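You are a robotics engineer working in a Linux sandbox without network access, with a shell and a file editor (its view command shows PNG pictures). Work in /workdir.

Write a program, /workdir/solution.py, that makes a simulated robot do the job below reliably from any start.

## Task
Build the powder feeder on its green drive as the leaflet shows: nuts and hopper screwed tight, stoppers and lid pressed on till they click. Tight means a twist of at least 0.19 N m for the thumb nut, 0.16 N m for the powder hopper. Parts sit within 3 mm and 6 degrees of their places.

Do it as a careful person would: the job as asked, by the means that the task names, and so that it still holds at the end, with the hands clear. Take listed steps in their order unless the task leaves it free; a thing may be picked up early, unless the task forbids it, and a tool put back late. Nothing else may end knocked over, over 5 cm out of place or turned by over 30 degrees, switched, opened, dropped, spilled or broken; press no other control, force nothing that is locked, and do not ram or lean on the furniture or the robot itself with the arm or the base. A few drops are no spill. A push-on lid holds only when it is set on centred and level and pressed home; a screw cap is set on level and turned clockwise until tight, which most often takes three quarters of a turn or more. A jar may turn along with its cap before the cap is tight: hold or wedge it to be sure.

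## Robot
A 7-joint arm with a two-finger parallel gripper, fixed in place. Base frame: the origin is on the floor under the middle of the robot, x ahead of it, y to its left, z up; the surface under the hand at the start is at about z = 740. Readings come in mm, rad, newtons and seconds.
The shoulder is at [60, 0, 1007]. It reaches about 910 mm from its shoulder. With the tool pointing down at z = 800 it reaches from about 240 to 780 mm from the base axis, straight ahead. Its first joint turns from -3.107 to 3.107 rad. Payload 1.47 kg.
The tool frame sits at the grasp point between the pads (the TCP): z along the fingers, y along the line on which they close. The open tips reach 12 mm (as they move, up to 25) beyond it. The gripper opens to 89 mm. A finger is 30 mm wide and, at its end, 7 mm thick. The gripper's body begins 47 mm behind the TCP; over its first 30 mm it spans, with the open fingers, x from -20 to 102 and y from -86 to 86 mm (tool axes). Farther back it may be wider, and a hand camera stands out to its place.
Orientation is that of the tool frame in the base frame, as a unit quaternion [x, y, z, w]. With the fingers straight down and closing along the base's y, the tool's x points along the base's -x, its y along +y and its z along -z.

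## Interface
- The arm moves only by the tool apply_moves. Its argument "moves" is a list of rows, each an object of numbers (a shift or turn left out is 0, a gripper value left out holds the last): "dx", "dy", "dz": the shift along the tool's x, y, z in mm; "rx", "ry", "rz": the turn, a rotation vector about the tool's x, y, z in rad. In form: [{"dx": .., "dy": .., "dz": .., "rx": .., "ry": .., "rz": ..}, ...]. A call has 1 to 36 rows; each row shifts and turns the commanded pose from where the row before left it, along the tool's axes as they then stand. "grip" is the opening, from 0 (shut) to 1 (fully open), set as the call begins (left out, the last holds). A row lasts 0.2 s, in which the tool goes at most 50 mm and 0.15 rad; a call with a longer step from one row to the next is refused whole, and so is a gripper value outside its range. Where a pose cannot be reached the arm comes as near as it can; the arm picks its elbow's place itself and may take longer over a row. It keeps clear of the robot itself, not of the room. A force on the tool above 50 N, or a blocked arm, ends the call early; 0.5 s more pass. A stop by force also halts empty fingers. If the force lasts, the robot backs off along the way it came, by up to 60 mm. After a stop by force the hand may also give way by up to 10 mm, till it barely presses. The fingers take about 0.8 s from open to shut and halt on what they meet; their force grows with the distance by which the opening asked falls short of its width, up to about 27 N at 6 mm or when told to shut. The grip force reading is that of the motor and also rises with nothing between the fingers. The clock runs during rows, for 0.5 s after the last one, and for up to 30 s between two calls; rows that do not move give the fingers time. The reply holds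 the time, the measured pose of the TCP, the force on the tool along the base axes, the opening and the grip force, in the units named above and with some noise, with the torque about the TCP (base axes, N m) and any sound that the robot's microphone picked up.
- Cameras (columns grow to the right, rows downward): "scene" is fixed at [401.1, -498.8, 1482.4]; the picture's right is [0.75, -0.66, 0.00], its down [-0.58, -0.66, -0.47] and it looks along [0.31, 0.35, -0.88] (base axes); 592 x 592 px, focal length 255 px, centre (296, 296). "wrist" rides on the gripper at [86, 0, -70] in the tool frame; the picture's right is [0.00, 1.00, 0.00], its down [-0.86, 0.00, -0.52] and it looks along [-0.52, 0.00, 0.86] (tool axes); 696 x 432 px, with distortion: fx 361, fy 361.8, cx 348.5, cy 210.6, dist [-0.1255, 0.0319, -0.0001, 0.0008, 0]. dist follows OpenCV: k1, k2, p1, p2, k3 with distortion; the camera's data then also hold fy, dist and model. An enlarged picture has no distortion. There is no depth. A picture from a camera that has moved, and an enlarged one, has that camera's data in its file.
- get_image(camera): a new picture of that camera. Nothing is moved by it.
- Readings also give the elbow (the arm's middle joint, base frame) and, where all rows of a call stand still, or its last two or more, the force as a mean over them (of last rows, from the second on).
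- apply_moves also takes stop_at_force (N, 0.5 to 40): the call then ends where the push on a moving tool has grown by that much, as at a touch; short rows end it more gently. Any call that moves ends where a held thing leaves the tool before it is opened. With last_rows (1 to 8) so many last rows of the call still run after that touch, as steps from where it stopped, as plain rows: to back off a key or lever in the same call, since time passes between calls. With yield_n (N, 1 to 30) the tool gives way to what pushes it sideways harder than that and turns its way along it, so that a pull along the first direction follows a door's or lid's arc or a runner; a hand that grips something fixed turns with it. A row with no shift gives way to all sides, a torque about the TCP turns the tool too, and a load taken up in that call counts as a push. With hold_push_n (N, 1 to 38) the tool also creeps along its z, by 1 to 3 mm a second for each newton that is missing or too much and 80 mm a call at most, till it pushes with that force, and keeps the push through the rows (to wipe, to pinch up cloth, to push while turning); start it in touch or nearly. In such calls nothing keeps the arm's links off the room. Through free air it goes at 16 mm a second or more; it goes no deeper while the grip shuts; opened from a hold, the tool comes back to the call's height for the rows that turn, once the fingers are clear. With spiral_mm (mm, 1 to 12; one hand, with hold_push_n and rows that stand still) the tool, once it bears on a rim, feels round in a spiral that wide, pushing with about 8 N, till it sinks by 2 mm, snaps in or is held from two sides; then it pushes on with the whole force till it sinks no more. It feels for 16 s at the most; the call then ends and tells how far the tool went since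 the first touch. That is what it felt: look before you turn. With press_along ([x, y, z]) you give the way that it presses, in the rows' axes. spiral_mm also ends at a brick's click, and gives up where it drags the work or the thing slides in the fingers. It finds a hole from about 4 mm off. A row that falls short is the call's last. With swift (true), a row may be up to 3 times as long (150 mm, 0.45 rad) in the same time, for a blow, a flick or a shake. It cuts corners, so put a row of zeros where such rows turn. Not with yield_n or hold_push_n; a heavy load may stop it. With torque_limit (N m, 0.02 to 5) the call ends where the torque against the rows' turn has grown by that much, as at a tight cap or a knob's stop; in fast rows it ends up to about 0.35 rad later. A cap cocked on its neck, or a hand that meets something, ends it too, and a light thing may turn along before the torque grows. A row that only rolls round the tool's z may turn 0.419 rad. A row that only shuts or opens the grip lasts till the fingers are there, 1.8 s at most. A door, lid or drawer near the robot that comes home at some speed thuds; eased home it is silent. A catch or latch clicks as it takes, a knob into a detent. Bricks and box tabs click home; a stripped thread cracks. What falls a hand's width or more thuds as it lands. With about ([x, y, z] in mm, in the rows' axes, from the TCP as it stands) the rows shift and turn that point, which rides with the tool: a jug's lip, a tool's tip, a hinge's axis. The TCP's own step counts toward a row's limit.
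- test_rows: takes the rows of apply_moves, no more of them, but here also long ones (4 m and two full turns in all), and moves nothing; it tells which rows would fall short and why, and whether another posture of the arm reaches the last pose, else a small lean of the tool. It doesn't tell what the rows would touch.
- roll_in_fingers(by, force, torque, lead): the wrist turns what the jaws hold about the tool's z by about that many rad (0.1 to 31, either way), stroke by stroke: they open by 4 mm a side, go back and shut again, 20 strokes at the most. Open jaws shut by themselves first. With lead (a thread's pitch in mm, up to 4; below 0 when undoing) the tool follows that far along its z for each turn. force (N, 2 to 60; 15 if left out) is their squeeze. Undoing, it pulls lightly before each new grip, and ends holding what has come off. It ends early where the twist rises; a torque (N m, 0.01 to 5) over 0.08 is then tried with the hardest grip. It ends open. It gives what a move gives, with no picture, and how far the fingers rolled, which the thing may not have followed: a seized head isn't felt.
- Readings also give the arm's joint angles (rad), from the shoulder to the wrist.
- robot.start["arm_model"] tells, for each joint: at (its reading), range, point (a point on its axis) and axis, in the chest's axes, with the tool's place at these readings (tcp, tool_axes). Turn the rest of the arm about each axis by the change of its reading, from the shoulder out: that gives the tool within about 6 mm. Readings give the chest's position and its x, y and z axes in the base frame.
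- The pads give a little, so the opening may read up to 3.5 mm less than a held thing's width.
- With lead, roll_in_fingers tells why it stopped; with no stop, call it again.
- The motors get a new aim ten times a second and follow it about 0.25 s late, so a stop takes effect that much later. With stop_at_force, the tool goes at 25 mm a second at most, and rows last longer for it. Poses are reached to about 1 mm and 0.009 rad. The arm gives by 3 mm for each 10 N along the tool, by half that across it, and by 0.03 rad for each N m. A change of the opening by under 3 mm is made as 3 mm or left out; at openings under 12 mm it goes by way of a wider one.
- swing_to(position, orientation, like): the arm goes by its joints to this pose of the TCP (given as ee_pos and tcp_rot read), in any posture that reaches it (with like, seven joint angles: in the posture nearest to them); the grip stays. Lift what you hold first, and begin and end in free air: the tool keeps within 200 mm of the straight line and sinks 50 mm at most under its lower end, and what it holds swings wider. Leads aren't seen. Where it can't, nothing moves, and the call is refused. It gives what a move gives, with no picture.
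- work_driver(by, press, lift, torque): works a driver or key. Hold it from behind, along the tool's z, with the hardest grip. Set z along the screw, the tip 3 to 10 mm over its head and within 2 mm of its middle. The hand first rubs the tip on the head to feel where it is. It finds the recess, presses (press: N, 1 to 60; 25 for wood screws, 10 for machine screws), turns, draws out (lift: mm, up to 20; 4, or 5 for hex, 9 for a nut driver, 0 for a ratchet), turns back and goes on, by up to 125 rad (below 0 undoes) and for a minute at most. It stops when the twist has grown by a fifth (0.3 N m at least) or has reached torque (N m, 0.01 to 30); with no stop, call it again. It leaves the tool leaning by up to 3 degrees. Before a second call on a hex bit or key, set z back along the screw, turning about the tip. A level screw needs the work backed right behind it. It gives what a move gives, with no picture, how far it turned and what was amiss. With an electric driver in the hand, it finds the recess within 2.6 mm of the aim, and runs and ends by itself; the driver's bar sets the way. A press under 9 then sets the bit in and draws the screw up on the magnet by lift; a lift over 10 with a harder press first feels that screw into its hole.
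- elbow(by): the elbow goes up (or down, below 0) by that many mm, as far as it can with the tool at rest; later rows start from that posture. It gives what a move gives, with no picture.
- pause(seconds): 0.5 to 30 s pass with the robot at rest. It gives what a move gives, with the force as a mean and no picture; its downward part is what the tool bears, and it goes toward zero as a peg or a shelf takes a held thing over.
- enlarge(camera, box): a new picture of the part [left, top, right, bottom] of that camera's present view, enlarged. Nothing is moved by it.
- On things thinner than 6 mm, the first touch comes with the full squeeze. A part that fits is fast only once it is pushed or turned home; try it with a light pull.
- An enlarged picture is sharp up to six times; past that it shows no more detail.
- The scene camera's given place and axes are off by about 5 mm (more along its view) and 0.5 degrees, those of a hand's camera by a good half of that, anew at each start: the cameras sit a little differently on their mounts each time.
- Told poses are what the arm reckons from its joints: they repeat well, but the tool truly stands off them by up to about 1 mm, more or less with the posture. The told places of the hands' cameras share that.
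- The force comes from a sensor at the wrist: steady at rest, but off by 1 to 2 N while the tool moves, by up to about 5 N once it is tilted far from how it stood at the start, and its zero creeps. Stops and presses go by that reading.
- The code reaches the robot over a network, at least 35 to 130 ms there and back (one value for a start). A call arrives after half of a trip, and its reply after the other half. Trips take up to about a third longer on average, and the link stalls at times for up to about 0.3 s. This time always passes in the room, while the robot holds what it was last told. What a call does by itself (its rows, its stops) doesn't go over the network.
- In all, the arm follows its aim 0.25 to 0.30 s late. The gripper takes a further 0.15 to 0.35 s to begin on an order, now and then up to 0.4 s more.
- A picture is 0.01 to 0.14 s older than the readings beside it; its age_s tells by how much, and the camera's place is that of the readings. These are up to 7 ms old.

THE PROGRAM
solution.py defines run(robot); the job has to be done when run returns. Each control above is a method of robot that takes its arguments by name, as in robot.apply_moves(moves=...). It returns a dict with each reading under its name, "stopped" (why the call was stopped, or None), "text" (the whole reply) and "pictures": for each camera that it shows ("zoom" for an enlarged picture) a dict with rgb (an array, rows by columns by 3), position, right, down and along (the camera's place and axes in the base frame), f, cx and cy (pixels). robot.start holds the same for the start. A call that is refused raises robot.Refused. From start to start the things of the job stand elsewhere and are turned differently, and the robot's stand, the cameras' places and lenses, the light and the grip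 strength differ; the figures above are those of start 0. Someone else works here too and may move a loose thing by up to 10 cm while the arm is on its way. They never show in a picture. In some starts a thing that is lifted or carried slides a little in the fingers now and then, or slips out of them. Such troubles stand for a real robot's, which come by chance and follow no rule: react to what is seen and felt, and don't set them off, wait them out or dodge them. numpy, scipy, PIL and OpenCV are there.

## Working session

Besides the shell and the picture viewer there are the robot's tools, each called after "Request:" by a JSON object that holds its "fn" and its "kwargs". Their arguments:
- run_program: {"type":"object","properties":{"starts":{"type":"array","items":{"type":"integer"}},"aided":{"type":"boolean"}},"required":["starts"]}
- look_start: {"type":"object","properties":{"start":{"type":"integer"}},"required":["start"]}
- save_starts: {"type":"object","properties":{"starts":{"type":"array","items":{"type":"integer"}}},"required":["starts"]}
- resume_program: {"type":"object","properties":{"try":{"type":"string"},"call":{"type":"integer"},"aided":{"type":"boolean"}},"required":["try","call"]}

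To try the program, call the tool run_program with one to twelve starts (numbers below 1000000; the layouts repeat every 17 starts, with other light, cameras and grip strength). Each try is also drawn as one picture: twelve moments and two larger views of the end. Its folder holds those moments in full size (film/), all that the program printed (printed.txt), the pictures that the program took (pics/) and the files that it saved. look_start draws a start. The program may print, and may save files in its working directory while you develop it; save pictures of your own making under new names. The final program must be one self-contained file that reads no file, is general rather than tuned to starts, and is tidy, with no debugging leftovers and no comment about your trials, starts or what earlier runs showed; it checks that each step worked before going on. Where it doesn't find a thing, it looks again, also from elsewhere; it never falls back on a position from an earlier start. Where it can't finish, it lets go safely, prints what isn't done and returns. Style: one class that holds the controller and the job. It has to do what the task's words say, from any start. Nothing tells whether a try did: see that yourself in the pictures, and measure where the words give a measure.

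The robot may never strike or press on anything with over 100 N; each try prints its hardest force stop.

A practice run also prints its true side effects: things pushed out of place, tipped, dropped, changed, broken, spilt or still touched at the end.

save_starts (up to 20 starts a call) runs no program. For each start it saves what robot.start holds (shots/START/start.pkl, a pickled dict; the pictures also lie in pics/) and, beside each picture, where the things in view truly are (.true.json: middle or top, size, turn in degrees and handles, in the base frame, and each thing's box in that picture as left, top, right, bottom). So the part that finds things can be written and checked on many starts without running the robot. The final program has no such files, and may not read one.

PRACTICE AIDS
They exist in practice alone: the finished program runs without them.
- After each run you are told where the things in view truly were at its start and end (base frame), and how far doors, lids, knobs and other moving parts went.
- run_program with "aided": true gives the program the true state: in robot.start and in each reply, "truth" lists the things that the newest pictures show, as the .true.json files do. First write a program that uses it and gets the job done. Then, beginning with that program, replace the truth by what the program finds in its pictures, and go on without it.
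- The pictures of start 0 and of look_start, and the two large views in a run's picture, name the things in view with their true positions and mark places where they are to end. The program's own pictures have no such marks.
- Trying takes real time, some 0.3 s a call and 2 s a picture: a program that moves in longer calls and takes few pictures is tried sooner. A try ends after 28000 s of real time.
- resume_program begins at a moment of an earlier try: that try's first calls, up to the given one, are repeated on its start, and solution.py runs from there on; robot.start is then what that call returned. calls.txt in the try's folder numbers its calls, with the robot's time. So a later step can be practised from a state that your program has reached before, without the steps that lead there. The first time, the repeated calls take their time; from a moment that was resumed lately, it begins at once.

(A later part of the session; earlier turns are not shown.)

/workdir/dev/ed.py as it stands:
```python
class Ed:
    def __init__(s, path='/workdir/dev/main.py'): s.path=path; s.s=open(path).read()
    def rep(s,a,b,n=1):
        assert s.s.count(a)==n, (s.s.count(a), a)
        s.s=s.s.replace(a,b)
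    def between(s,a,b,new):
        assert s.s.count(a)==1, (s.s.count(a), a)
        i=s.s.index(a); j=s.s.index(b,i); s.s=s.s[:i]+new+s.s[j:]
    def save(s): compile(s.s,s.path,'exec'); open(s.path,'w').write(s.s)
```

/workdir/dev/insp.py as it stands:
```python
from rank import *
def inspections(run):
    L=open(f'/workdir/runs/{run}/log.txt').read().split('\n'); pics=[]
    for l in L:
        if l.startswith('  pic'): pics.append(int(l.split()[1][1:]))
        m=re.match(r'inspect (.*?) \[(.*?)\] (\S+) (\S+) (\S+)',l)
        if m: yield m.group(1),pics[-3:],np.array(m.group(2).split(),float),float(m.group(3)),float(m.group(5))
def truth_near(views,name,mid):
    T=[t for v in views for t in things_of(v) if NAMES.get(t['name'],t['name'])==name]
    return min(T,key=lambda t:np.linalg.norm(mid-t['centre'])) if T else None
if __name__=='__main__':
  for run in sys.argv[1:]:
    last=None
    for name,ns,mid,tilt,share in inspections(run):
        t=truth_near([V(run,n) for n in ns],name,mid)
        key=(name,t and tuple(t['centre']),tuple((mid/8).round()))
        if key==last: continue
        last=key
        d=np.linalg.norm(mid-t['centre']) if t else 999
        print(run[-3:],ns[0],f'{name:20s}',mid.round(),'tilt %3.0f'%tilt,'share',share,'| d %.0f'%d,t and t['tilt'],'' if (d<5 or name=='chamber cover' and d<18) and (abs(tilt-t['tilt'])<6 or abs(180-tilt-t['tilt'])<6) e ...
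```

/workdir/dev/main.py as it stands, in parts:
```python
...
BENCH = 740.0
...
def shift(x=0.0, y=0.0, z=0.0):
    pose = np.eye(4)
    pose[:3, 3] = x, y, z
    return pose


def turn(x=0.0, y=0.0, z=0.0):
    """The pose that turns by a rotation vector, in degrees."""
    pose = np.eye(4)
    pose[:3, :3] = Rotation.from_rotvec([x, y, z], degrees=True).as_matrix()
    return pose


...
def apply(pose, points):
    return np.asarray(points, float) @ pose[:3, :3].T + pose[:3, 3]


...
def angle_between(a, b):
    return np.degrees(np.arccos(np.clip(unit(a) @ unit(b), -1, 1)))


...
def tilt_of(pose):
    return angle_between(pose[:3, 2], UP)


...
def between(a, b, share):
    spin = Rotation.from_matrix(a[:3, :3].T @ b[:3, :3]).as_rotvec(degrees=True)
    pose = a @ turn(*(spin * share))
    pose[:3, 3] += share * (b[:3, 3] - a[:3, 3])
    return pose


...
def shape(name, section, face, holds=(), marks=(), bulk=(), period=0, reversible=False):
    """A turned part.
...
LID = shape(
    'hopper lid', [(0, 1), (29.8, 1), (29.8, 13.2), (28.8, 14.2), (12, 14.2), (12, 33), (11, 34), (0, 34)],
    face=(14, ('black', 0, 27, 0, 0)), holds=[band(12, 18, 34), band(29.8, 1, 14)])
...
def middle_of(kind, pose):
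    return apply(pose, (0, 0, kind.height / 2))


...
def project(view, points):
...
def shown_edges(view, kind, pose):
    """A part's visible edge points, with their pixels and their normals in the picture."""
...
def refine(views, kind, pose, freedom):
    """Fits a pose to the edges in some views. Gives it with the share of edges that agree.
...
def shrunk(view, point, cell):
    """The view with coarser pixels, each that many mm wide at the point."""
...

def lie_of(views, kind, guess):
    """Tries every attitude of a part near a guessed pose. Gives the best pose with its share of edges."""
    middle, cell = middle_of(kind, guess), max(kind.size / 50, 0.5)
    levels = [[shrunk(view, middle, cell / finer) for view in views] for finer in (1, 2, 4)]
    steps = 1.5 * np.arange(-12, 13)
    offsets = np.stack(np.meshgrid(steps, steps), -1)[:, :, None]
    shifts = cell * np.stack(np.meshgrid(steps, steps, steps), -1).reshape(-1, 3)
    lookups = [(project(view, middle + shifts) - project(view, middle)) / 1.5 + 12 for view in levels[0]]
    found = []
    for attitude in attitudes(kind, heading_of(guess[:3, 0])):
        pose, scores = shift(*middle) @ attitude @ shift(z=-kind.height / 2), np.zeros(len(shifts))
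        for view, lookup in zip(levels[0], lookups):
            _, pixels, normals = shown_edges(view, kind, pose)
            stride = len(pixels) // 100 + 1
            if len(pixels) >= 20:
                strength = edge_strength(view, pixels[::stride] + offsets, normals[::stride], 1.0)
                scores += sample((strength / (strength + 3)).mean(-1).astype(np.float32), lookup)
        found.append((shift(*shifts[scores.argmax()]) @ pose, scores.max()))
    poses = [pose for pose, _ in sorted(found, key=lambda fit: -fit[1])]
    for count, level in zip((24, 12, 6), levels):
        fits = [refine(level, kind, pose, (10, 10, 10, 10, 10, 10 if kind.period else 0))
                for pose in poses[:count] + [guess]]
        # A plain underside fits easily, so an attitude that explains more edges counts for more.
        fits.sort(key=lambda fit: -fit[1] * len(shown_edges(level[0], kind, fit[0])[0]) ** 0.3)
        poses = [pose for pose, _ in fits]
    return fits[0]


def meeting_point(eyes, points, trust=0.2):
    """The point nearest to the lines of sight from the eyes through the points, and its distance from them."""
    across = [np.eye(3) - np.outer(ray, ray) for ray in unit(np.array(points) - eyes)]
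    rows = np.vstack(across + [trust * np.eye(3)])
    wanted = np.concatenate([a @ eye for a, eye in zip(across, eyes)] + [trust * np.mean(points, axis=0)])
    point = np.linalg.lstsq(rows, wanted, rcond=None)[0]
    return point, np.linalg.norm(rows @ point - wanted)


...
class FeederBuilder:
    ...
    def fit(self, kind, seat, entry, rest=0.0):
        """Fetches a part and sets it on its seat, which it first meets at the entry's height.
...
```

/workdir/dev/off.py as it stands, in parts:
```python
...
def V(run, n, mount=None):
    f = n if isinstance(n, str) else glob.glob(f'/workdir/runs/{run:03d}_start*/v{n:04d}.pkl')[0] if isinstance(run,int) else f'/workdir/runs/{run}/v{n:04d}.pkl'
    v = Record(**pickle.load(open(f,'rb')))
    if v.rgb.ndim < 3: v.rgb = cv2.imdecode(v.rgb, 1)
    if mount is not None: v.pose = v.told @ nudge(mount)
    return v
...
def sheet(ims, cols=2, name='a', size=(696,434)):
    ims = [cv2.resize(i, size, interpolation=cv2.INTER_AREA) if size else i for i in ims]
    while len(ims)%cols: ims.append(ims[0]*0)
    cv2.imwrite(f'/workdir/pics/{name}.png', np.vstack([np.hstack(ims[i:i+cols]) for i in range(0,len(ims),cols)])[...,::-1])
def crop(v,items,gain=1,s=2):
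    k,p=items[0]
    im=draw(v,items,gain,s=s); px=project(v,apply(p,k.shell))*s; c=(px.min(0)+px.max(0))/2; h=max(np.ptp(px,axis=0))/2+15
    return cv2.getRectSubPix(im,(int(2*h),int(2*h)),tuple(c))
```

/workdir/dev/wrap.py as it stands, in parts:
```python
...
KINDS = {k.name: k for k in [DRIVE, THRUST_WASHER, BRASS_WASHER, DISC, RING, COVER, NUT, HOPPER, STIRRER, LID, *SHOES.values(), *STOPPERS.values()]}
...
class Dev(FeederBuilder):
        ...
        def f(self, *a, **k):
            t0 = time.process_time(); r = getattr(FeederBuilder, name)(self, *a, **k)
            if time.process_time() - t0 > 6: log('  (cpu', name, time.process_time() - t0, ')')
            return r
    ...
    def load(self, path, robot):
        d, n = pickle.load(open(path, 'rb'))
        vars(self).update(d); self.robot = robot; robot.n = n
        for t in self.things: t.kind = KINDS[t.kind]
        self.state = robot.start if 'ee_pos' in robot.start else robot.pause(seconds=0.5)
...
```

```bash
cd /workdir/dev; cat rank.py | head -30; for r in $(ls ../runs | awk -F_ '$1>=27'); do [ -f ../runs/$r/log.txt ] && grep -q "^inspect" ../runs/$r/log.txt && echo $r; done > /tmp/insp_runs.txt; cat /tmp/insp_runs.txt | tr '\n' ' '; ./py insp.py $(cat /tmp/insp_runs.txt) 2>&1 | tail -170
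```

```text
from plan import *
import re, os
NAMES = {'spreader shoe': 'white shoe', 'suction shoe': 'black shoe', 'gas stopper': 'blue stopper', 'outlet stopper': 'red stopper'}
def things_of(v):
    T=v.truth; return (T['things'] if isinstance(T,dict) else T) or []
def events(run):
    L=open(f'/workdir/runs/{run}/log.txt').read().split('\n'); fresh=None
    for i,l in enumerate(L):
        if l.startswith('FORCED DROP'): fresh=re.match(r'FORCED DROP (.*?) [0-9]',l).group(1)
        if l.startswith('LOCATE') and fresh:
            n=int(l.split()[1][1:]); yield n,fresh; fresh=None
def load(run,n):
    b=Off(f'/workdir/runs/{run}/state_locate{n}.pkl')
    fs=sorted(glob.glob(f'/workdir/runs/{run}/v*.pkl')); fs=[f for f in fs if int(f[-8:-4])<=n][-8:]
    return b,[add_tones(V(run,f)) for f in fs]
if __name__=='__main__':
  for run in sys.argv[1:]:
    for n,name in events(run):
        b,views=load(run,n); b.note=lambda *w:None
        T={}
        for v in views:
            for t in things_of(v):
                if NAMES.get(t['name'],t['name'])==name: T[tuple(t['centre'])]=t
        t=[t for t in b.things if t.upset and not t.fitted and t.kind.name==name]
        if not t or (os.environ.get("ONLY") and name not in os.environ["ONLY"]): continue
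        t=t[0]
        t0=time.time(); b.locate(views); out=[]
        for k in range(6):
            if t.pose is None: out.append('none'); break
            m=middle_of(t.kind,t.pose); c=min(T,key=lambda c:np.linalg.norm(m-c)) if T else (0,0,0); d=np.linalg.norm(m-c)
027_start141 027_start142 027_start143 027_start144 028_start146 028_start150 028_start152 028_start157 029_start161 029_start162 029_start164 029_start165 030_start171 030_start172 030_start173 030_start175 031_start198 032_start205 032_start206 032_start207 032_start208 032_start209 032_start210 032_start211 032_start212 033_start205 033_start207 033_start213 033_start214 045_start305 045_start312 047_start405 048_start1 048_start14 048_start402 048_start6 161 359 black shoe           [608. 131. 762.] tilt   0 share 0.61 | d 2 0 
161 415 white shoe           [609.  74. 774.] tilt  33 share 0.61 | d 1 33 
161 456 red stopper          [ 613. -137.  822.] tilt   0 share 0.64 | d 1 0 
161 481 blue stopper         [613. -21. 822.] tilt   1 share 0.62 | d 1 0 
162 81 chamber cover        [ 540. -172.  752.] tilt   0 share 0.84 | d 16 0 
162 126 thumb nut            [646. -12. 836.] tilt  58 share 0.17 | d 136 180 WRONG
162 144 thumb nut            [667. -79. 823.] tilt 163 share 0.28 | d 173 180 WRONG
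162 168 thumb nut            [548.  22. 742.] tilt   1 share 0.55 | d 6 180 WRONG
162 193 thumb nut            [645. -23. 824.] tilt  62 share 0.13 | d 29 180 WRONG
162 211 thumb nut            [666. -81. 826.] tilt 154 share 0.26 | d 87 180 WRONG
162 235 thumb nut            [622.  -7. 816.] tilt   0 share 0.53 | d 6 180 WRONG
162 262 thumb nut            [651. -18. 823.] tilt 177 share 0.51 | d 1 180 
162 289 thumb nut            [ 439. -244.  752.] tilt  90 share 0.5 | d 1 90 
162 329 thumb nut            [657. 203. 771.] tilt   0 share 0.6 | d 1 0 
162 378 black shoe           [625. -87. 823.] tilt  90 share 0.68 | d 1 90 
162 404 black shoe           [ 440. -240.  749.] tilt  90 share 0.65 | d 0 90 
162 446 white shoe           [625. -62. 813.] tilt   0 share 0.69 | d 1 0 
162 471 red stopper          [ 610. -137.  810.] tilt  39 share 0.22 | d 68 180 WRONG
162 489 red stopper          [ 631. -168.  755.] tilt 180 share 0.63 | d 1 180 
162 509 red stopper          [ 609. -140.  810.] tilt  41 share 0.21 | d 66 180 WRONG
162 529 red stopper          [ 631. -168.  754.] tilt 180 share 0.63 | d 0 180 
162 569 red stopper          [ 879. -194.  759.] tilt  23 share 0.25 | d 999 None WRONG
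162 595 red stopper          [ 631. -168.  754.] tilt 180 share 0.54 | d 1 180 
162 623 blue stopper         [613. -22. 822.] tilt   0 share 0.75 | d 0 0 
164 93 thumb nut            [674. 230. 770.] tilt   0 share 0.57 | d 2 0 
164 118 thumb nut            [657. -10. 822.] tilt  73 share 0.13 | d 86 90 WRONG
164 136 thumb nut            [662. -81. 823.] tilt 149 share 0.25 | d 140 90 WRONG
164 160 thumb nut            [623. -97. 806.] tilt   1 share 0.29 | d 152 90 WRONG
164 184 thumb nut            [691. -16. 809.] tilt  80 share 0.18 | d 85 90 WRONG
164 204 thumb nut            [611. -83. 820.] tilt  73 share 0.18 | d 149 90 WRONG
164 228 thumb nut            [654.  14. 755.] tilt 118 share 0.15 | d 27 90 WRONG
164 256 thumb nut            [ 649. -142.  832.] tilt   1 share 0.61 | d 1 0 
164 285 black shoe           [623. -97. 812.] tilt   0 share 0.61 | d 2 0 
164 322 white shoe           [589.  34. 749.] tilt  90 share 0.63 | d 1 90 
164 376 white shoe           [591.  32. 749.] tilt  90 share 0.63 | d 2 90 
164 448 white shoe           [591.  32. 749.] tilt  90 share 0.67 | d 1 90 
164 488 red stopper          [622. -72. 821.] tilt  91 share 0.62 | d 2 90 
164 543 blue stopper         [624.  21. 747.] tilt  90 share 0.46 | d 2 90 
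165 98 thumb nut            [688.  40. 748.] tilt 179 share 0.51 | d 1 180 
165 119 thumb nut            [439. 238. 748.] tilt 179 share 0.61 | d 1 178 
165 140 thumb nut            [439. 252. 751.] tilt  53 share 0.54 | d 1 54 
165 172 thumb nut            [668. -80. 826.] tilt 164 share 0.27 | d 326 0 WRONG
165 196 thumb nut            [446. 249. 748.] tilt   2 share 0.59 | d 1 0 
165 267 black shoe           [624. -97. 813.] tilt   0 share 0.65 | d 1 0 
165 292 white shoe           [624. -63. 813.] tilt   0 share 0.69 | d 1 0 
165 329 red stopper          [ 608. -140.  808.] tilt  41 share 0.19 | d 231 90 WRONG
165 349 red stopper          [ 387. -114.  747.] tilt  91 share 0.57 | d 1 90 
165 401 blue stopper         [570. 137. 747.] tilt  90 share 0.5 | d 1 90 
171 113 white shoe           [618.  31. 750.] tilt  90 share 0.67 | d 1 90 
171 143 white shoe           [549.  31. 750.] tilt  90 share 0.57 | d 1 90 
171 177 white shoe           [550.  43. 750.] tilt  91 share 0.48 | d 1 90 
171 197 white shoe           [431. 240. 749.] tilt  90 share 0.65 | d 1 90 
171 241 powder hopper        [665. -79. 867.] tilt   0 share 0.77 | d 0 0 
171 294 stirrer              [738.   4. 762.] tilt  92 share 0.59 | d 3 90 
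171 325 stirrer              [772. -17. 761.] tilt  90 share 0.55 | d 1 90 
171 349 stirrer              [ 451. -222.  761.] tilt  90 share 0.61 | d 1 90 
171 393 hopper lid           [665. -80. 902.] tilt 180 share 0.81 | d 20 0 WRONG
171 423 hopper lid           [600. 406. 695.] tilt 104 share 0.28 | d 541 0 WRONG
171 450 hopper lid           [510. 393. 751.] tilt 104 share 0.29 | d 526 0 WRONG
171 476 hopper lid           [456. 408. 683.] tilt 104 share 0.29 | d 583 0 WRONG
171 500 hopper lid           [542. 404. 703.] tilt 104 share 0.32 | d 546 0 WRONG
171 527 hopper lid           [513. 403. 738.] tilt  76 share 0.27 | d 538 0 WRONG
172 100 white shoe           [618. -61. 802.] tilt 151 share 0.18 | d 50 0 WRONG
172 122 white shoe           [619. -20. 831.] tilt   0 share 0.82 | d 1 0 
172 157 white shoe           [583.  -9. 757.] tilt 180 share 0.47 | d 1 180 
172 341 powder hopper        [ 657. -113.  862.] tilt   0 share 0.78 | d 1 0 
172 402 stirrer              [667. -79. 880.] tilt   0 share 0.66 | d 1 1 
172 443 hopper lid           [814.  62. 757.] tilt   0 share 0.86 | d 1 0 
173 104 white shoe           [625. -62. 812.] tilt   0 share 0.59 | d 1 0 
173 131 powder hopper        [666. -79. 867.] tilt   0 share 0.89 | d 1 0 
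173 168 stirrer              [680. -58. 899.] tilt  80 share 0.28 | d 43 36 WRONG
173 190 stirrer              [666. -86. 927.] tilt  37 share 0.76 | d 1 36 
173 235 hopper lid           [666. -79. 902.] tilt 180 share 0.88 | d 20 0 WRONG
173 265 hopper lid           [682. 409. 712.] tilt  76 share 0.32 | d 532 0 WRONG
173 293 hopper lid           [862. 370. 794.] tilt 116 share 0.12 | d 506 0 WRONG
173 322 hopper lid           [662. 383. 790.] tilt 104 share 0.17 | d 481 0 WRONG
173 348 hopper lid           [879. 373. 783.] tilt 118 share 0.17 | d 519 0 WRONG
173 375 hopper lid           [794. 390. 767.] tilt 101 share 0.17 | d 511 0 WRONG
175 113 white shoe           [613.  16. 757.] tilt 180 share 0.6 | d 1 180 
175 145 white shoe           [541.  33. 757.] tilt 180 share 0.68 | d 5 180 WRONG
175 167 white shoe           [432. 241. 749.] tilt  90 share 0.68 | d 1 90 
175 225 powder hopper        [ 690. -273.  767.] tilt  91 share 0.61 | d 1 90 
175 245 powder hopper        [ 411. -280.  788.] tilt   0 share 0.79 | d 1 0 
175 320 stirrer              [689.  40. 759.] tilt  88 share 0.61 | d 2 90 
175 351 stirrer              [730.  29. 758.] tilt  88 share 0.6 | d 2 90 
175 507 hopper lid           [666. -81. 901.] tilt 180 share 0.84 | d 21 0 WRONG
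175 537 hopper lid           [641. 398. 727.] tilt 106 share 0.31 | d 517 0 WRONG
175 564 hopper lid           [668. 377. 789.] tilt 111 share 0.16 | d 476 0 WRONG
175 589 hopper lid           [701. 395. 765.] tilt  77 share 0.15 | d 501 0 WRONG
175 615 hopper lid           [650. 395. 738.] tilt 106 share 0.31 | d 509 0 WRONG
175 642 hopper lid           [789. 373. 823.] tilt  71 share 0.15 | d 480 0 WRONG
198 133 chamber cover        [ 532. -226.  752.] tilt   0 share 0.85 | d 16 0 
198 171 chamber cover        [ 532. -225.  752.] tilt   0 share 0.82 | d 16 0 
205 55 white thrust washer  [653. -80. 784.] tilt  84 share 0.09 | d 125 180 WRONG
205 77 white thrust washer  [710.  23. 742.] tilt   1 share 0.71 | d 1 180 
205 139 metering disc        [ 717. -198.  753.] tilt   6 share 0.64 | d 2 7 
205 197 chamber ring         [756. -65. 753.] tilt   0 share 0.8 | d 1 180 
206 55 white thrust washer  [650. -80. 786.] tilt   1 share 0.58 | d 1 0 
206 83 metering disc        [ 868. -418.  749.] tilt   0 share 0.64 | d 1 0 
206 263 chamber ring         [644. -88. 796.] tilt   4 share 0.73 | d 1 3 
206 269 chamber ring         [645. -88. 796.] tilt   4 share 0.77 | d 1 3 
206 368 chamber cover        [ 635. -238.  773.] tilt  16 share 0.8 | d 16 16 
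207 55 white thrust washer  [653. -78. 784.] tilt  98 share 0.08 | d 42 169 WRONG
207 77 white thrust washer  [693. -66. 785.] tilt  11 share 0.71 | d 1 169 
207 246 chamber ring         [650. -79. 793.] tilt   1 share 0.81 | d 2 0 
207 272 chamber cover        [664. -94. 826.] tilt  21 share 0.19 | d 164 0 WRONG
208 55 white thrust washer  [651. -77. 800.] tilt  70 share 0.77 | d 2 70 
208 81 white thrust washer  [ 348. -346.  742.] tilt   0 share 0.81 | d 1 0 
208 155 metering disc        [652. -81. 780.] tilt 175 share 0.36 | d 107 0 WRONG
208 178 metering disc        [550. -95. 749.] tilt   0 share 0.65 | d 2 0 
208 226 chamber ring         [650. -82. 793.] tilt   1 share 0.8 | d 2 0 
208 251 chamber cover        [674. -83. 790.] tilt  14 share 0.21 | d 160 0 WRONG
208 275 chamber cover        [ 554. -156.  753.] tilt   0 share 0.85 | d 16 0 
209 55 white thrust washer  [648. -79. 801.] tilt  39 share 0.57 | d 1 39 
209 106 metering disc        [650. -80. 796.] tilt   0 share 0.67 | d 0 0 
209 131 chamber ring         [ 655. -106.  802.] tilt  12 share 0.76 | d 0 11 
209 193 chamber cover        [ 555. -170.  752.] tilt   0 share 0.78 | d 16 0 
210 55 white thrust washer  [649. -81. 785.] tilt   0 share 0.55 | d 1 0 
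210 98 metering disc        [ 764. -290.  748.] tilt   0 share 0.64 | d 1 0 
210 144 chamber ring         [653. -80. 795.] tilt   2 share 0.74 | d 1 3 
210 195 chamber cover        [644. -72. 825.] tilt  37 share 0.21 | d 154 0 WRONG
210 217 chamber cover        [ 539. -135.  751.] tilt   0 share 0.85 | d 15 0 
211 70 white thrust washer  [692.  22. 742.] tilt   0 share 0.78 | d 0 180 
211 120 metering disc        [650. -79. 796.] tilt   0 share 0.78 | d 0 0 
211 146 chamber ring         [ 652. -112.  802.] tilt  11 share 0.88 | d 1 11 
211 206 chamber cover        [ 606. -290.  752.] tilt   0 share 0.86 | d 16 0 
212 71 white thrust washer  [691.  21. 742.] tilt   0 share 0.77 | d 1 180 
212 119 metering disc        [650. -81. 780.] tilt 174 share 0.29 | d 57 14 WRONG
212 143 metering disc        [706. -74. 789.] tilt  13 share 0.63 | d 1 14 
212 185 chamber ring         [657. -73. 801.] tilt   9 share 0.81 | d 1 10 
212 231 chamber cover        [627. -76. 808.] tilt  41 share 0.2 | d 118 0 WRONG
212 253 chamber cover        [540. -72. 752.] tilt   0 share 0.86 | d 17 0 
205 71 white thrust washer  [695.  33. 742.] tilt   1 share 0.8 | d 0 180 
205 135 metering disc        [ 735. -245.  775.] tilt   0 share 0.7 | d 1 0 
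205 198 chamber ring         [ 722. -166.  774.] tilt  28 share 0.85 | d 1 28 
205 255 chamber cover        [ 693. -235.  774.] tilt  14 share 0.76 | d 17 14 
207 55 white thrust washer  [650. -78. 786.] tilt   0 share 0.58 | d 2 0 
207 96 metering disc        [ 669. -313.  753.] tilt   7 share 0.67 | d 1 7 
207 138 chamber ring         [654. -83. 780.] tilt  13 share 0.19 | d 71 31 WRONG
207 160 chamber ring         [ 679. -149.  786.] tilt  31 share 0.83 | d 1 31 
207 217 chamber cover        [ 545. -163.  752.] tilt   0 share 0.86 | d 17 0 
213 55 white thrust washer  [650. -80. 786.] tilt   0 share 0.52 | d 1 0 
213 96 metering disc        [ 705. -242.  775.] tilt   0 share 0.72 | d 1 0 
213 159 chamber ring         [ 679. -148.  787.] tilt  31 share 0.79 | d 1 31 
213 203 chamber cover        [641. -90. 824.] tilt  40 share 0.18 | d 134 0 WRONG
213 227 chamber cover        [ 548. -115.  752.] tilt   0 share 0.83 | d 16 0 
214 55 white thrust washer  [650. -79. 801.] tilt  48 share 0.38 | d 1 46 
214 119 metering disc        [650. -80. 797.] tilt   0 share 0.72 | d 2 0 
214 144 chamber ring         [651. -80. 793.] tilt   1 share 0.77 | d 1 0 
214 169 chamber cover        [640. -91. 822.] tilt  41 share 0.19 | d 124 0 WRONG
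214 191 chamber cover        [554. -77. 752.] tilt   0 share 0.88 | d 16 0 
305 111 chamber ring         [ 773. -209.  753.] tilt   0 share 0.83 | d 1 0 
305 491 powder hopper        [ 679. -442.  788.] tilt   0 share 0.81 | d 0 0 
312 475 powder hopper        [ 663. -217.  788.] tilt   0 share 0.85 | d 0 0 
405 78 metering disc        [ 780. -347.  750.] tilt   0 share 0.64 | d 2 0 
rt1 151 hopper lid           [928. 193. 756.] tilt   0 share 0.69 | d 1 0 
rt1 185 hopper lid           [888. 187. 736.] tilt 179 share 0.77 | d 21 0 WRONG
rt1 209 hopper lid           [ 427. -172.  776.] tilt 166 share 0.09 | d 53 132 WRONG
rt1 233 hopper lid           [ 423. -222.  760.] tilt 132 share 0.7 | d 1 132 
rt1 254 hopper lid           [ 385. -322.  758.] tilt 166 share 0.33 | d 6 180 WRONG
rt1 300 hopper lid           [ 386. -327.  762.] tilt  92 share 0.17 | d 13 180 WRONG
rt1 326 hopper lid           [ 395. -319.  777.] tilt   3 share 0.4 | d 20 180 WRONG
rt1 352 hopper lid           [974.  39. 866.] tilt 102 share 0.19 | d 690 180 WRONG
rt1 495 hopper lid           [946.  31. 901.] tilt  85 share 0.12 | d 669 180 WRONG
t14 136 metering disc        [ 868. -394.  750.] tilt   0 share 0.64 | d 2 0 
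t14 170 metering disc        [ 825. -374.  750.] tilt   0 share 0.65 | d 2 0 
402 146 metering disc        [ 819. -455.  749.] tilt   0 share 0.73 | d 1 0 
402 185 metering disc        [ 778. -434.  749.] tilt   0 share 0.75 | d 1 0 
rt6 109 metering disc        [ 848. -409.  749.] tilt   0 share 0.66 | d 1 0 
rt6 143 metering disc        [ 808. -389.  748.] tilt   0 share 0.65 | d 1 0 
```

```bash
cd /workdir/dev; nproc; cp main.py main_v9.py; cat > lieval.py <<'EOF'
from insp import *
import multiprocessing as mp, cv2
cv2.setNumThreads(1)
def cases():
    for run in open('/tmp/insp_runs.txt').read().split():
        last=None
        if int(run[:3])<28: continue
        try: I=list(inspections(run))
        except Exception as e: continue
        for name,ns,mid,tilt,share in I:
            if len(ns)<3: continue
            try: vs=[V(run,n) for n in ns]
            except Exception: continue
            k=KINDS[name]; v=vs[-1]
            G_=[p for n,p in v.things if n==name and p is not None]
            if not G_: continue
            c=np.array(v.rgb.shape[1::-1])/2
            g=min(G_,key=lambda p:np.linalg.norm(project(v,middle_of(k,p))-c))
            t=truth_near(vs,name,middle_of(k,g))
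            key=(name,t and tuple(t['centre']),tuple((middle_of(k,g)/4).round()))
            if key==last: continue
            last=key
            yield run,ns,name,g,t
def work(c):
    run,ns,name,g,t=c; k=KINDS[name]; t0=time.time()
    p,s=lie_of([V(run,n) for n in ns],k,g)
    mid=middle_of(k,p); tilt=tilt_of(p)
    d=np.linalg.norm(mid-t['centre']) if t else 999
    ok=bool(t and (d<5.5 or name=='chamber cover' and d<18) and (abs(tilt-t['tilt'])<6 or k.reversible and abs(180-tilt-t['tilt'])<6))
    d0=np.linalg.norm(middle_of(k,g)-t['centre']) if t else 999
    return (run,ns[0],name,mid.round(),round(tilt),round(s,2),round(d),t and t['tilt'],ok,round(d0),round(time.time()-t0))
if __name__=='__main__':
    import os
    if os.path.exists('/tmp/cases.pkl'): C=pickle.load(open('/tmp/cases.pkl','rb'))
    else: C=list(cases()); pickle.dump(C,open('/tmp/cases.pkl','wb'))
    if len(sys.argv)>2: C=[c for c in C if sys.argv[2] in c[2]]
    with mp.Pool(4) as P: R=P.map(work,C,1)
    pickle.dump(R,open(f'/tmp/lie_{sys.argv[1]}.pkl','wb'))
    print(len(R),'right&accepted',sum(r[8] and r[5]>=.4 for r in R),'wrong&accepted',sum(not r[8] and r[5]>=.4 for r in R),'near&missed',sum(r[9]<30 and r[5]<.4 for r in R))
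    for r in R:
        if (not r[8] and r[5]>=.4) or (r[9]<30 and r[5]<.4): print(*r)
EOF
cat py; time OMP_NUM_THREADS=1 ./py lieval.py base
```

```text
2
#!/bin/bash
PYTHONDONTWRITEBYTECODE=1 PYTHONPATH=/workdir/dev:$PYTHONPATH exec python3 "$@"
Still running in the background as job /tmp/bash_jobs.1000/960b02cef736 (pid 13545).
```

```bash
cat /tmp/bash_jobs.1000/960b02cef736/stdout /tmp/bash_jobs.1000/960b02cef736/stderr
```

```text
2
#!/bin/bash
PYTHONDONTWRITEBYTECODE=1 PYTHONPATH=/workdir/dev:$PYTHONPATH exec python3 "$@"
215 right&accepted 153 wrong&accepted 5 near&missed 1
030_start171 399 hopper lid [665. -79. 903.] 180 0.72 19 0 False 20 17
030_start173 241 hopper lid [666. -79. 902.] 180 0.89 20 0 False 20 19
030_start175 513 hopper lid [666. -81. 902.] 180 0.74 21 0 False 21 16
033_start214 55 white thrust washer [650. -79. 801.] 48 0.38 1 46 True 15 11
048_start1 185 hopper lid [888. 187. 736.] 179 0.77 21 0 False 2 19
048_start1 326 hopper lid [ 395. -319.  777.] 3 0.4 20 180 False 16 17

real	16m22.743s
user	32m8.816s
sys	0m5.495s
```

```bash
cd /workdir/dev; cat > t2.py <<'EOF'
from lieval import *
C=[c for c in pickle.load(open('/tmp/cases.pkl','rb')) if c[2]=='hopper lid' and c[4] and np.linalg.norm(middle_of(LID,c[3])-c[4]['centre'])<30]
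ims=[]
for run,ns,name,g,t in C:
    vs=[V(run,n) for n in ns]; c=np.array(t['centre'])
    up=shift(*c)@shift(z=-17); dn=shift(*(c-(0,0,20)))@turn(x=180)@shift(z=-17)
    if t['tilt']>170: dn=shift(*c)@turn(x=180)@shift(z=-17); up=shift(*(c+(0,0,20)))@shift(z=-17)
    if 10<t['tilt']<170: continue
    out=[]
    for p in (up,dn):
        for cell in (1.36,.68,.34):
            lv=[shrunk(v,c,cell) for v in vs]
            p,s=refine(lv,LID,p,(10,10,10,10,10,0)); n=len(shown_edges(lv[0],LID,p)[0])
            out.append('%.2f/%d=%.2f'%(s,n,s*n**.3))
        out.append(str(middle_of(LID,p).round())+' |')
        if ns[0] in (185,241,279,326): ims.append(crop(vs[0],[(LID,p)],2.0))
    print(run,ns[0],t['tilt'],*out)
sheet(ims,4,size=(400,400))
EOF
./py t2.py
```

```text
030_start171 393 0 0.72/499=4.62 0.69/500=4.48 0.71/499=4.59 [665. -79. 922.] | 0.88/194=4.26 0.79/194=3.85 0.72/194=3.49 [665. -79. 903.] |
030_start171 399 0 0.74/499=4.77 0.70/499=4.52 0.67/499=4.32 [665. -80. 923.] | 0.88/193=4.28 0.77/194=3.75 0.67/194=3.26 [666. -79. 903.] |
030_start172 443 0 0.65/499=4.21 0.72/499=4.62 0.86/499=5.53 [813.  62. 757.] | 0.75/194=3.63 0.75/195=3.65 0.61/194=2.94 [814.  62. 738.] |
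030_start173 235 0 0.76/501=4.88 0.77/499=4.96 0.82/500=5.29 [666. -79. 922.] | 0.90/195=4.38 0.83/194=4.02 0.88/194=4.25 [666. -79. 902.] |
030_start173 241 0 0.75/499=4.80 0.72/499=4.63 0.85/499=5.46 [666. -79. 923.] | 0.86/194=4.19 0.80/193=3.86 0.89/194=4.33 [666. -79. 902.] |
030_start175 507 0 0.73/499=4.72 0.71/500=4.55 0.79/500=5.08 [666. -81. 921.] | 0.88/195=4.26 0.78/195=3.80 0.62/195=3.03 [666. -81. 902.] |
030_start175 513 0 0.74/499=4.78 0.72/501=4.66 0.74/501=4.80 [666. -81. 922.] | 0.88/195=4.26 0.76/195=3.70 0.73/195=3.55 [666. -81. 902.] |
048_start1 151 0 0.69/498=4.47 0.66/500=4.29 0.69/499=4.48 [928. 193. 756.] | 0.89/194=4.34 0.89/194=4.34 0.90/194=4.38 [928. 193. 736.] |
048_start1 185 0 0.64/497=4.14 0.63/496=4.08 0.64/498=4.10 [888. 187. 755.] | 0.82/191=3.94 0.90/192=4.34 0.76/192=3.67 [888. 187. 736.] |
048_start1 278 180 0.65/500=4.17 0.54/500=3.48 0.37/500=2.41 [ 386. -316.  777.] | 0.91/194=4.41 0.87/194=4.20 0.78/194=3.81 [ 387. -316.  758.] |
048_start1 326 180 0.65/500=4.19 0.56/499=3.62 0.41/501=2.63 [ 395. -319.  777.] | 0.91/195=4.43 0.87/194=4.23 0.80/195=3.90 [ 395. -320.  758.] |
```

```bash
cd /workdir/dev; cat > t1.py <<'EOF'
from ed import Ed
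e=Ed()
e.between("    poses = [pose for pose, _ in sorted(found, key=lambda fit: -fit[1])]\n", "\n\ndef meeting_point", '''
    def ranked(fits):
        """The fits that differ, best first. A plain underside fits easily, so more edges count for more."""
        kept = []
        for pose, share in sorted(fits, key=lambda fit: -fit[1] * len(shown_edges(views[0], kind, fit[0])[0]) ** 0.3):
            shell = apply(pose, kind.shell)
            if all(KDTree(apply(other, kind.shell)).query(shell)[0].max() > 4 for other, _ in kept):
                kept.append((pose, share))
        return kept

    return fits[0]
''')
print(e.s[e.s.index('def lie_of'):e.s.index('def meeting_point')])
EOF
echo; grep -n "def lie_of" -A28 main.py
```

```text
508:def lie_of(views, kind, guess):
509-    """Tries every attitude of a part near a guessed pose. Gives the best pose with its share of edges."""
510-    middle, cell = middle_of(kind, guess), max(kind.size / 50, 0.5)
511-    levels = [[shrunk(view, middle, cell / finer) for view in views] for finer in (1, 2, 4)]
512-    steps = 1.5 * np.arange(-12, 13)
513-    offsets = np.stack(np.meshgrid(steps, steps), -1)[:, :, None]
514-    shifts = cell * np.stack(np.meshgrid(steps, steps, steps), -1).reshape(-1, 3)
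515-    lookups = [(project(view, middle + shifts) - project(view, middle)) / 1.5 + 12 for view in levels[0]]
516-    found = []
517-    for attitude in attitudes(kind, heading_of(guess[:3, 0])):
518-        pose, scores = shift(*middle) @ attitude @ shift(z=-kind.height / 2), np.zeros(len(shifts))
519-        for view, lookup in zip(levels[0], lookups):
520-            _, pixels, normals = shown_edges(view, kind, pose)
521-            stride = len(pixels) // 100 + 1
522-            if len(pixels) >= 20:
523-                strength = edge_strength(view, pixels[::stride] + offsets, normals[::stride], 1.0)
524-                scores += sample((strength / (strength + 3)).mean(-1).astype(np.float32), lookup)
525-        found.append((shift(*shifts[scores.argmax()]) @ pose, scores.max()))
526-    poses = [pose for pose, _ in sorted(found, key=lambda fit: -fit[1])]
527-    for count, level in zip((24, 12, 6), levels):
528-        fits = [refine(level, kind, pose, (10, 10, 10, 10, 10, 10 if kind.period else 0))
529-                for pose in poses[:count] + [guess]]
530-        # A plain underside fits easily, so an attitude that explains more edges counts for more.
531-        fits.sort(key=lambda fit: -fit[1] * len(shown_edges(level[0], kind, fit[0])[0]) ** 0.3)
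532-        poses = [pose for pose, _ in fits]
533-    return fits[0]
534-
535-
536-def meeting_point(eyes, points, trust=0.2):
```

```bash
cd /workdir/dev; cat > t1.py <<'EOF'
from ed import Ed
e=Ed()
e.rep('''        fits = [refine(level, kind, pose, (10, 10, 10, 10, 10, 10 if kind.period else 0))
                for pose in poses[:count] + [guess]]
        # A plain underside fits easily, so an attitude that explains more edges counts for more.
''','''        # A plain underside fits easily, so the other way up stays in the running, and more edges count for more.
        flipped = [pose for pose in poses if angle_between(pose[:3, 2], poses[0][:3, 2]) > 150]
        fits = [refine(level, kind, pose, (10, 10, 10, 10, 10, 10 if kind.period else 0))
                for pose in poses[:count] + flipped[:3] + [guess]]
''')
e.save()
EOF
./py t1.py; time OMP_NUM_THREADS=1 ./py lieval.py lid "hopper lid"; ./py -c "
import pickle
for r in pickle.load(open('/tmp/lie_lid.pkl','rb')):
    if r[9]<40: print(*r)"
```

```text
32 right&accepted 8 wrong&accepted 4 near&missed 0
030_start171 399 hopper lid [665. -79. 903.] 180 0.72 19 0 False 20 21
030_start173 241 hopper lid [666. -79. 902.] 180 0.89 20 0 False 20 21
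030_start175 513 hopper lid [666. -81. 902.] 180 0.74 21 0 False 21 21
048_start1 326 hopper lid [ 395. -319.  777.] 3 0.4 20 180 False 16 18
030_start171 393 hopper lid [665. -79. 922.] 0 0.73 1 0 True 1 22
030_start171 399 hopper lid [665. -79. 903.] 180 0.72 19 0 False 20 21
030_start172 443 hopper lid [814.  62. 757.] 0 0.87 1 0 True 1 21
030_start173 235 hopper lid [666. -79. 922.] 0 0.82 0 0 True 1 22
030_start173 241 hopper lid [666. -79. 902.] 180 0.89 20 0 False 20 21
030_start175 507 hopper lid [666. -81. 921.] 0 0.79 1 0 True 1 22
030_start175 513 hopper lid [666. -81. 902.] 180 0.74 21 0 False 21 21
048_start1 151 hopper lid [928. 193. 756.] 0 0.69 1 0 True 0 21
048_start1 185 hopper lid [888. 187. 755.] 0 0.64 2 0 True 2 21
048_start1 233 hopper lid [ 423. -222.  760.] 132 0.7 1 132 True 4 19
048_start1 254 hopper lid [ 385. -322.  758.] 166 0.33 6 180 False 38 19
048_start1 278 hopper lid [ 387. -316.  757.] 177 0.71 1 180 True 16 20
048_start1 326 hopper lid [ 395. -319.  777.] 3 0.4 20 180 False 16 18
real	2m45.224s
user	5m24.766s
sys	0m2.081s
```

```bash
cd /workdir/dev; cat > t2.py <<'EOF'
from lieval import *
import inspect as I
src=I.getsource(lie_of).replace("        poses = [pose for pose, _ in fits]\n","        poses = [pose for pose, _ in fits]\n        print(count,[(round(tilt_of(p)),round(middle_of(kind,p)[2]),round(s,2)) for p,s in fits])\n").replace("    for count, level in","    print('up',middle_of(kind,found[0][0]),found[0][1],'down',middle_of(kind,found[-1][0]),found[-1][1]); print([(round(tilt_of(p)),round(middle_of(kind,p)[2]),round(s,2)) for p,s in sorted(found,key=lambda f:-f[1])[:40]])\n    for count, level in")
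exec(src)
for run,ns,name,g,t in pickle.load(open('/tmp/cases.pkl','rb')):
    if name=='hopper lid' and ns[0] in (241,326): print(run,ns,t['centre']); lie_of([V(run,n) for n in ns],LID,g)
EOF
./py t2.py
```

```text
030_start173 [241, 243, 245] [666.0, -79.0, 922.0]
up [662.16 -79.09 916.53] 1.110842764377594 down [666.21 -79.09 902.32] 2.0753267407417297
[(180, 902, np.float64(2.08)), (168, 902, np.float64(2.05)), (168, 900, np.float64(1.95)), (168, 902, np.float64(1.94)), (156, 902, np.float64(1.92)), (168, 902, np.float64(1.9)), (156, 902, np.float64(1.86)), (156, 900, np.float64(1.82)), (156, 900, np.float64(1.8)), (168, 902, np.float64(1.79)), (144, 902, np.float64(1.77)), (144, 898, np.float64(1.76)), (144, 900, np.float64(1.76)), (144, 900, np.float64(1.74)), (156, 900, np.float64(1.72)), (144, 902, np.float64(1.7)), (168, 902, np.float64(1.7)), (156, 900, np.float64(1.69)), (144, 898, np.float64(1.67)), (168, 902, np.float64(1.67)), (156, 898, np.float64(1.66)), (132, 902, np.float64(1.64)), (132, 900, np.float64(1.63)), (144, 898, np.float64(1.62)), (132, 900, np.float64(1.62)), (132, 902, np.float64(1.58)), (156, 898, np.float64(1.57)), (132, 902, np.float64(1.56)), (132, 904, np.float64(1.55)), (156, 896, np.float64(1.54)), (144, 900, np.float64(1.53)), (144, 900, np.float64(1.53)), (144, 902, np.float64(1.52)), (132, 900, np.float64(1.48)), (120, 902, np.float64(1.47)), (132, 902, np.float64(1.47)), (156, 898, np.float64(1.44)), (144, 900, np.float64(1.44)), (120, 904, np.float64(1.42)), (132, 902, np.float64(1.42))]
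24 [(177, 903, np.float64(0.87)), (177, 903, np.float64(0.87)), (177, 903, np.float64(0.87)), (177, 903, np.float64(0.86)), (177, 903, np.float64(0.86)), (175, 903, np.float64(0.83)), (178, 903, np.float64(0.81)), (167, 901, np.float64(0.79)), (161, 901, np.float64(0.8)), (167, 901, np.float64(0.78)), (168, 901, np.float64(0.78)), (167, 901, np.float64(0.76)), (160, 901, np.float64(0.77)), (158, 901, np.float64(0.77)), (156, 901, np.float64(0.76)), (156, 901, np.float64(0.76)), (167, 901, np.float64(0.74)), (158, 900, np.float64(0.72)), (153, 901, np.float64(0.72)), (151, 900, np.float64(0.7)), (159, 900, np.float64(0.7)), (153, 902, np.float64(0.7)), (154, 900, np.float64(0.67)), (144, 901, np.float64(0.64)), (152, 898, np.float64(0.61)), (21, 913, np.float64(0.45)), (22, 912, np.float64(0.45)), (15, 908, np.float64(0.39))]
12 [(179, 902, np.float64(0.83)), (179, 902, np.float64(0.83)), (179, 902, np.float64(0.82)), (177, 903, np.float64(0.8)), (177, 903, np.float64(0.79)), (177, 903, np.float64(0.79)), (177, 903, np.float64(0.79)), (178, 903, np.float64(0.77)), (175, 902, np.float64(0.74)), (170, 902, np.float64(0.66)), (161, 900, np.float64(0.62)), (164, 900, np.float64(0.58)), (172, 902, np.float64(0.57)), (20, 913, np.float64(0.33)), (20, 914, np.float64(0.31)), (15, 909, np.float64(0.28))]
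6 [(180, 902, np.float64(0.89)), (180, 902, np.float64(0.88)), (180, 902, np.float64(0.88)), (180, 902, np.float64(0.88)), (180, 902, np.float64(0.87)), (180, 902, np.float64(0.87)), (180, 902, np.float64(0.87)), (20, 913, np.float64(0.22)), (20, 914, np.float64(0.22)), (15, 909, np.float64(0.18))]
048_start1 [326, 328, 330] [395.0, -320.0, 757.0]
up [ 394.   -320.    775.03] 1.581589937210083 down [ 396.03 -317.97  748.65] 1.726173996925354
[(132, 749, np.float64(1.97)), (132, 751, np.float64(1.96)), (144, 749, np.float64(1.89)), (144, 751, np.float64(1.88)), (132, 749, np.float64(1.87)), (144, 749, np.float64(1.87)), (132, 749, np.float64(1.87)), (144, 751, np.float64(1.85)), (156, 749, np.float64(1.85)), (144, 749, np.float64(1.84)), (156, 749, np.float64(1.84)), (156, 749, np.float64(1.84)), (168, 749, np.float64(1.84)), (168, 749, np.float64(1.82)), (156, 749, np.float64(1.82)), (156, 749, np.float64(1.82)), (144, 749, np.float64(1.82)), (120, 749, np.float64(1.81)), (156, 749, np.float64(1.8)), (168, 749, np.float64(1.79)), (132, 749, np.float64(1.79)), (168, 751, np.float64(1.78)), (132, 749, np.float64(1.78)), (120, 749, np.float64(1.78)), (168, 753, np.float64(1.77)), (168, 751, np.float64(1.77)), (168, 751, np.float64(1.74)), (156, 749, np.float64(1.74)), (144, 751, np.float64(1.74)), (120, 751, np.float64(1.73)), (180, 749, np.float64(1.73)), (132, 753, np.float64(1.72)), (120, 751, np.float64(1.72)), (120, 755, np.float64(1.71)), (132, 751, np.float64(1.7)), (144, 753, np.float64(1.7)), (144, 755, np.float64(1.7)), (156, 749, np.float64(1.68)), (156, 755, np.float64(1.68)), (108, 753, np.float64(1.66))]
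24 [(1, 776, np.float64(0.65)), (158, 753, np.float64(0.79)), (159, 753, np.float64(0.78)), (168, 752, np.float64(0.75)), (166, 753, np.float64(0.75)), (140, 754, np.float64(0.74)), (151, 754, np.float64(0.74)), (153, 753, np.float64(0.73)), (153, 754, np.float64(0.72)), (17, 775, np.float64(0.54)), (22, 772, np.float64(0.53)), (146, 754, np.float64(0.69)), (149, 751, np.float64(0.68)), (152, 751, np.float64(0.7)), (164, 752, np.float64(0.65)), (169, 745, np.float64(0.64)), (25, 772, np.float64(0.48)), (138, 752, np.float64(0.61)), (135, 752, np.float64(0.61)), (150, 753, np.float64(0.6)), (135, 749, np.float64(0.55)), (155, 749, np.float64(0.58)), (136, 751, np.float64(0.56)), (120, 752, np.float64(0.5)), (140, 741, np.float64(0.55)), (120, 751, np.float64(0.54)), (163, 747, np.float64(0.52)), (166, 747, np.float64(0.51))]
12 [(2, 777, np.float64(0.56)), (160, 753, np.float64(0.64)), (160, 753, np.float64(0.64)), (164, 754, np.float64(0.61)), (159, 754, np.float64(0.62)), (159, 754, np.float64(0.62)), (158, 754, np.float64(0.6)), (1, 774, np.float64(0.44)), (148, 755, np.float64(0.54)), (140, 755, np.float64(0.52)), (156, 754, np.float64(0.52)), (168, 753, np.float64(0.52)), (168, 753, np.float64(0.52)), (154, 754, np.float64(0.5)), (19, 775, np.float64(0.37)), (22, 772, np.float64(0.35))]
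6 [(3, 777, np.float64(0.4)), (162, 755, np.float64(0.44)), (162, 755, np.float64(0.44)), (161, 753, np.float64(0.43)), (161, 753, np.float64(0.43)), (161, 753, np.float64(0.43)), (161, 753, np.float64(0.43)), (160, 753, np.float64(0.4)), (160, 753, np.float64(0.4)), (1, 774, np.float64(0.28))]
```

```bash
cd /workdir/dev; cat > t1.py <<'EOF'
from ed import Ed
e=Ed()
e.rep('''    for count, level in zip((24, 12, 6), levels):
        # A plain underside fits easily, so the other way up stays in the running, and more edges count for more.
        flipped = [pose for pose in poses if angle_between(pose[:3, 2], poses[0][:3, 2]) > 150]
        fits = [refine(level, kind, pose, (10, 10, 10, 10, 10, 10 if kind.period else 0))
                for pose in poses[:count] + flipped[:3] + [guess]]
''','''    widest = kind.section[kind.section[:, 0] == kind.radius, 1].mean()
    flip = shift(z=widest) @ turn(x=0 if kind.keyed else 180) @ shift(z=-widest)
    for count, level in zip((24, 12, 6), levels):
        fits = [refine(level, kind, pose, (10, 10, 10, 10, 10, 10 if kind.period else 0))
                for pose in poses[:count] + [poses[0] @ flip, guess]]
        # A plain underside fits easily, so an attitude that explains more edges counts for more.
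''')
e.save()
EOF
./py t1.py; time OMP_NUM_THREADS=1 ./py lieval.py lid "hopper lid"; ./py -c "
import pickle
for r in pickle.load(open('/tmp/lie_lid.pkl','rb')):
    if r[9]<40: print(*r)"
```

```text
32 right&accepted 11 wrong&accepted 1 near&missed 0
048_start1 185 hopper lid [888. 187. 736.] 179 0.77 21 0 False 2 19
030_start171 393 hopper lid [665. -79. 922.] 0 0.73 1 0 True 1 19
030_start171 399 hopper lid [665. -80. 923.] 0 0.64 1 0 True 20 18
030_start172 443 hopper lid [814.  62. 757.] 0 0.87 1 0 True 1 18
030_start173 235 hopper lid [666. -79. 922.] 0 0.82 0 0 True 1 18
030_start173 241 hopper lid [666. -79. 923.] 0 0.85 1 0 True 20 18
030_start175 507 hopper lid [666. -81. 921.] 0 0.79 1 0 True 1 18
030_start175 513 hopper lid [666. -81. 922.] 0 0.72 1 0 True 21 19
048_start1 151 hopper lid [928. 193. 756.] 0 0.69 1 0 True 0 19
048_start1 185 hopper lid [888. 187. 736.] 179 0.77 21 0 False 2 19
048_start1 233 hopper lid [ 423. -222.  760.] 132 0.7 1 132 True 4 19
048_start1 254 hopper lid [ 385. -322.  758.] 166 0.33 6 180 False 38 19
048_start1 278 hopper lid [ 387. -316.  758.] 179 0.76 1 180 True 16 19
048_start1 326 hopper lid [ 395. -320.  758.] 180 0.82 1 180 True 16 18
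real	2m28.147s
user	4m51.505s
sys	0m1.745s
```

```bash
cd /workdir/dev; sed -i 's/ns\[0\] in (241,326)/ns[0] in (185,)/; s/\[:40\]/[:6]/' t2.py; ./py t2.py | sed 's/np.float64//g'
```

```text
048_start1 [185, 187, 189] [888.0, 187.0, 757.0]
up [887.97 188.   752.94] 1.564486026763916 down [890.   190.03 732.65] 1.6977101564407349
[(168, 733, (1.76)), (168, 733, (1.75)), (168, 733, (1.72)), (168, 733, (1.71)), (156, 733, (1.71)), (168, 733, (1.71))]
24 [(1, 756, (0.65)), (1, 756, (0.64)), (176, 736, (0.84)), (176, 736, (0.84)), (177, 736, (0.83)), (177, 736, (0.83)), (176, 736, (0.83)), (177, 736, (0.83)), (176, 736, (0.83)), (2, 756, (0.62)), (176, 736, (0.82)), (175, 735, (0.83)), (175, 736, (0.82)), (176, 736, (0.82)), (176, 736, (0.82)), (174, 735, (0.82)), (177, 736, (0.79)), (175, 735, (0.78)), (177, 735, (0.77)), (173, 735, (0.78)), (174, 735, (0.76)), (177, 735, (0.76)), (172, 735, (0.75)), (174, 735, (0.75)), (168, 735, (0.75)), (168, 735, (0.75))]
12 [(177, 736, (0.91)), (177, 736, (0.9)), (177, 736, (0.9)), (177, 736, (0.89)), (177, 736, (0.89)), (177, 736, (0.89)), (177, 736, (0.89)), (177, 736, (0.89)), (177, 736, (0.89)), (177, 736, (0.89)), (1, 756, (0.63)), (1, 756, (0.63)), (1, 756, (0.62)), (1, 756, (0.62))]
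6 [(179, 736, (0.77)), (1, 756, (0.57)), (178, 736, (0.75)), (178, 736, (0.75)), (178, 736, (0.74)), (178, 736, (0.74)), (178, 736, (0.73)), (0, 757, (0.27))]
```

```bash
cd /workdir/dev; cat > t1.py <<'EOF'
from ed import Ed
e=Ed()
e.rep('''    flip = shift(z=widest) @ turn(x=0 if kind.keyed else 180) @ shift(z=-widest)
    for count''','''    flip = shift(z=widest) @ turn(x=0 if kind.keyed else 180) @ shift(z=-widest)

    def worth(view, pose, share):
        """A plain underside fits easily, so more edges count for more; no part is sunk into the bench."""
        return share * len(shown_edges(view, kind, pose)[0]) ** 0.3 * (apply(pose, kind.shell)[:, 2].min() > BENCH - 12)

    for count''')
e.rep('''        # A plain underside fits easily, so an attitude that explains more edges counts for more.
        fits.sort(key=lambda fit: -fit[1] * len(shown_edges(level[0], kind, fit[0])[0]) ** 0.3)
''','''        fits.sort(key=lambda fit: -worth(level[0], *fit))
''')
e.save()
EOF
./py t1.py; (OMP_NUM_THREADS=1 ./py lieval.py v2 > /tmp/lie_v2.txt 2>&1 &) ; ls ../runs | grep -E "^0(2[89]|3|4)" | while read r; do [ -f ../runs/$r/state_finding.pkl ] && echo -n "$r:$(( ${r#*start} % 17 )) "; done
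```

```text
028_start146:10 028_start150:14 028_start152:16 028_start157:4 029_start161:8 029_start162:9 029_start164:11 029_start165:12 030_start171:1 030_start172:2 030_start173:3 030_start175:5 031_start191:4 031_start198:11 031_start201:14 031_start203:16 032_start205:1 032_start206:2 032_start207:3 032_start208:4 032_start209:5 032_start210:6 032_start211:7 032_start212:8 033_start205:1 033_start207:3 033_start213:9 033_start214:10 045_start300:11 045_start304:15 045_start305:16 045_start311:5 045_start312:6 045_start313:7 045_start314:8 045_start315:9 047_start402:11 047_start405:14 047_start409:1 047_start410:2 048_start1:1 048_start14:14 048_start402:11 048_start6:6 
```

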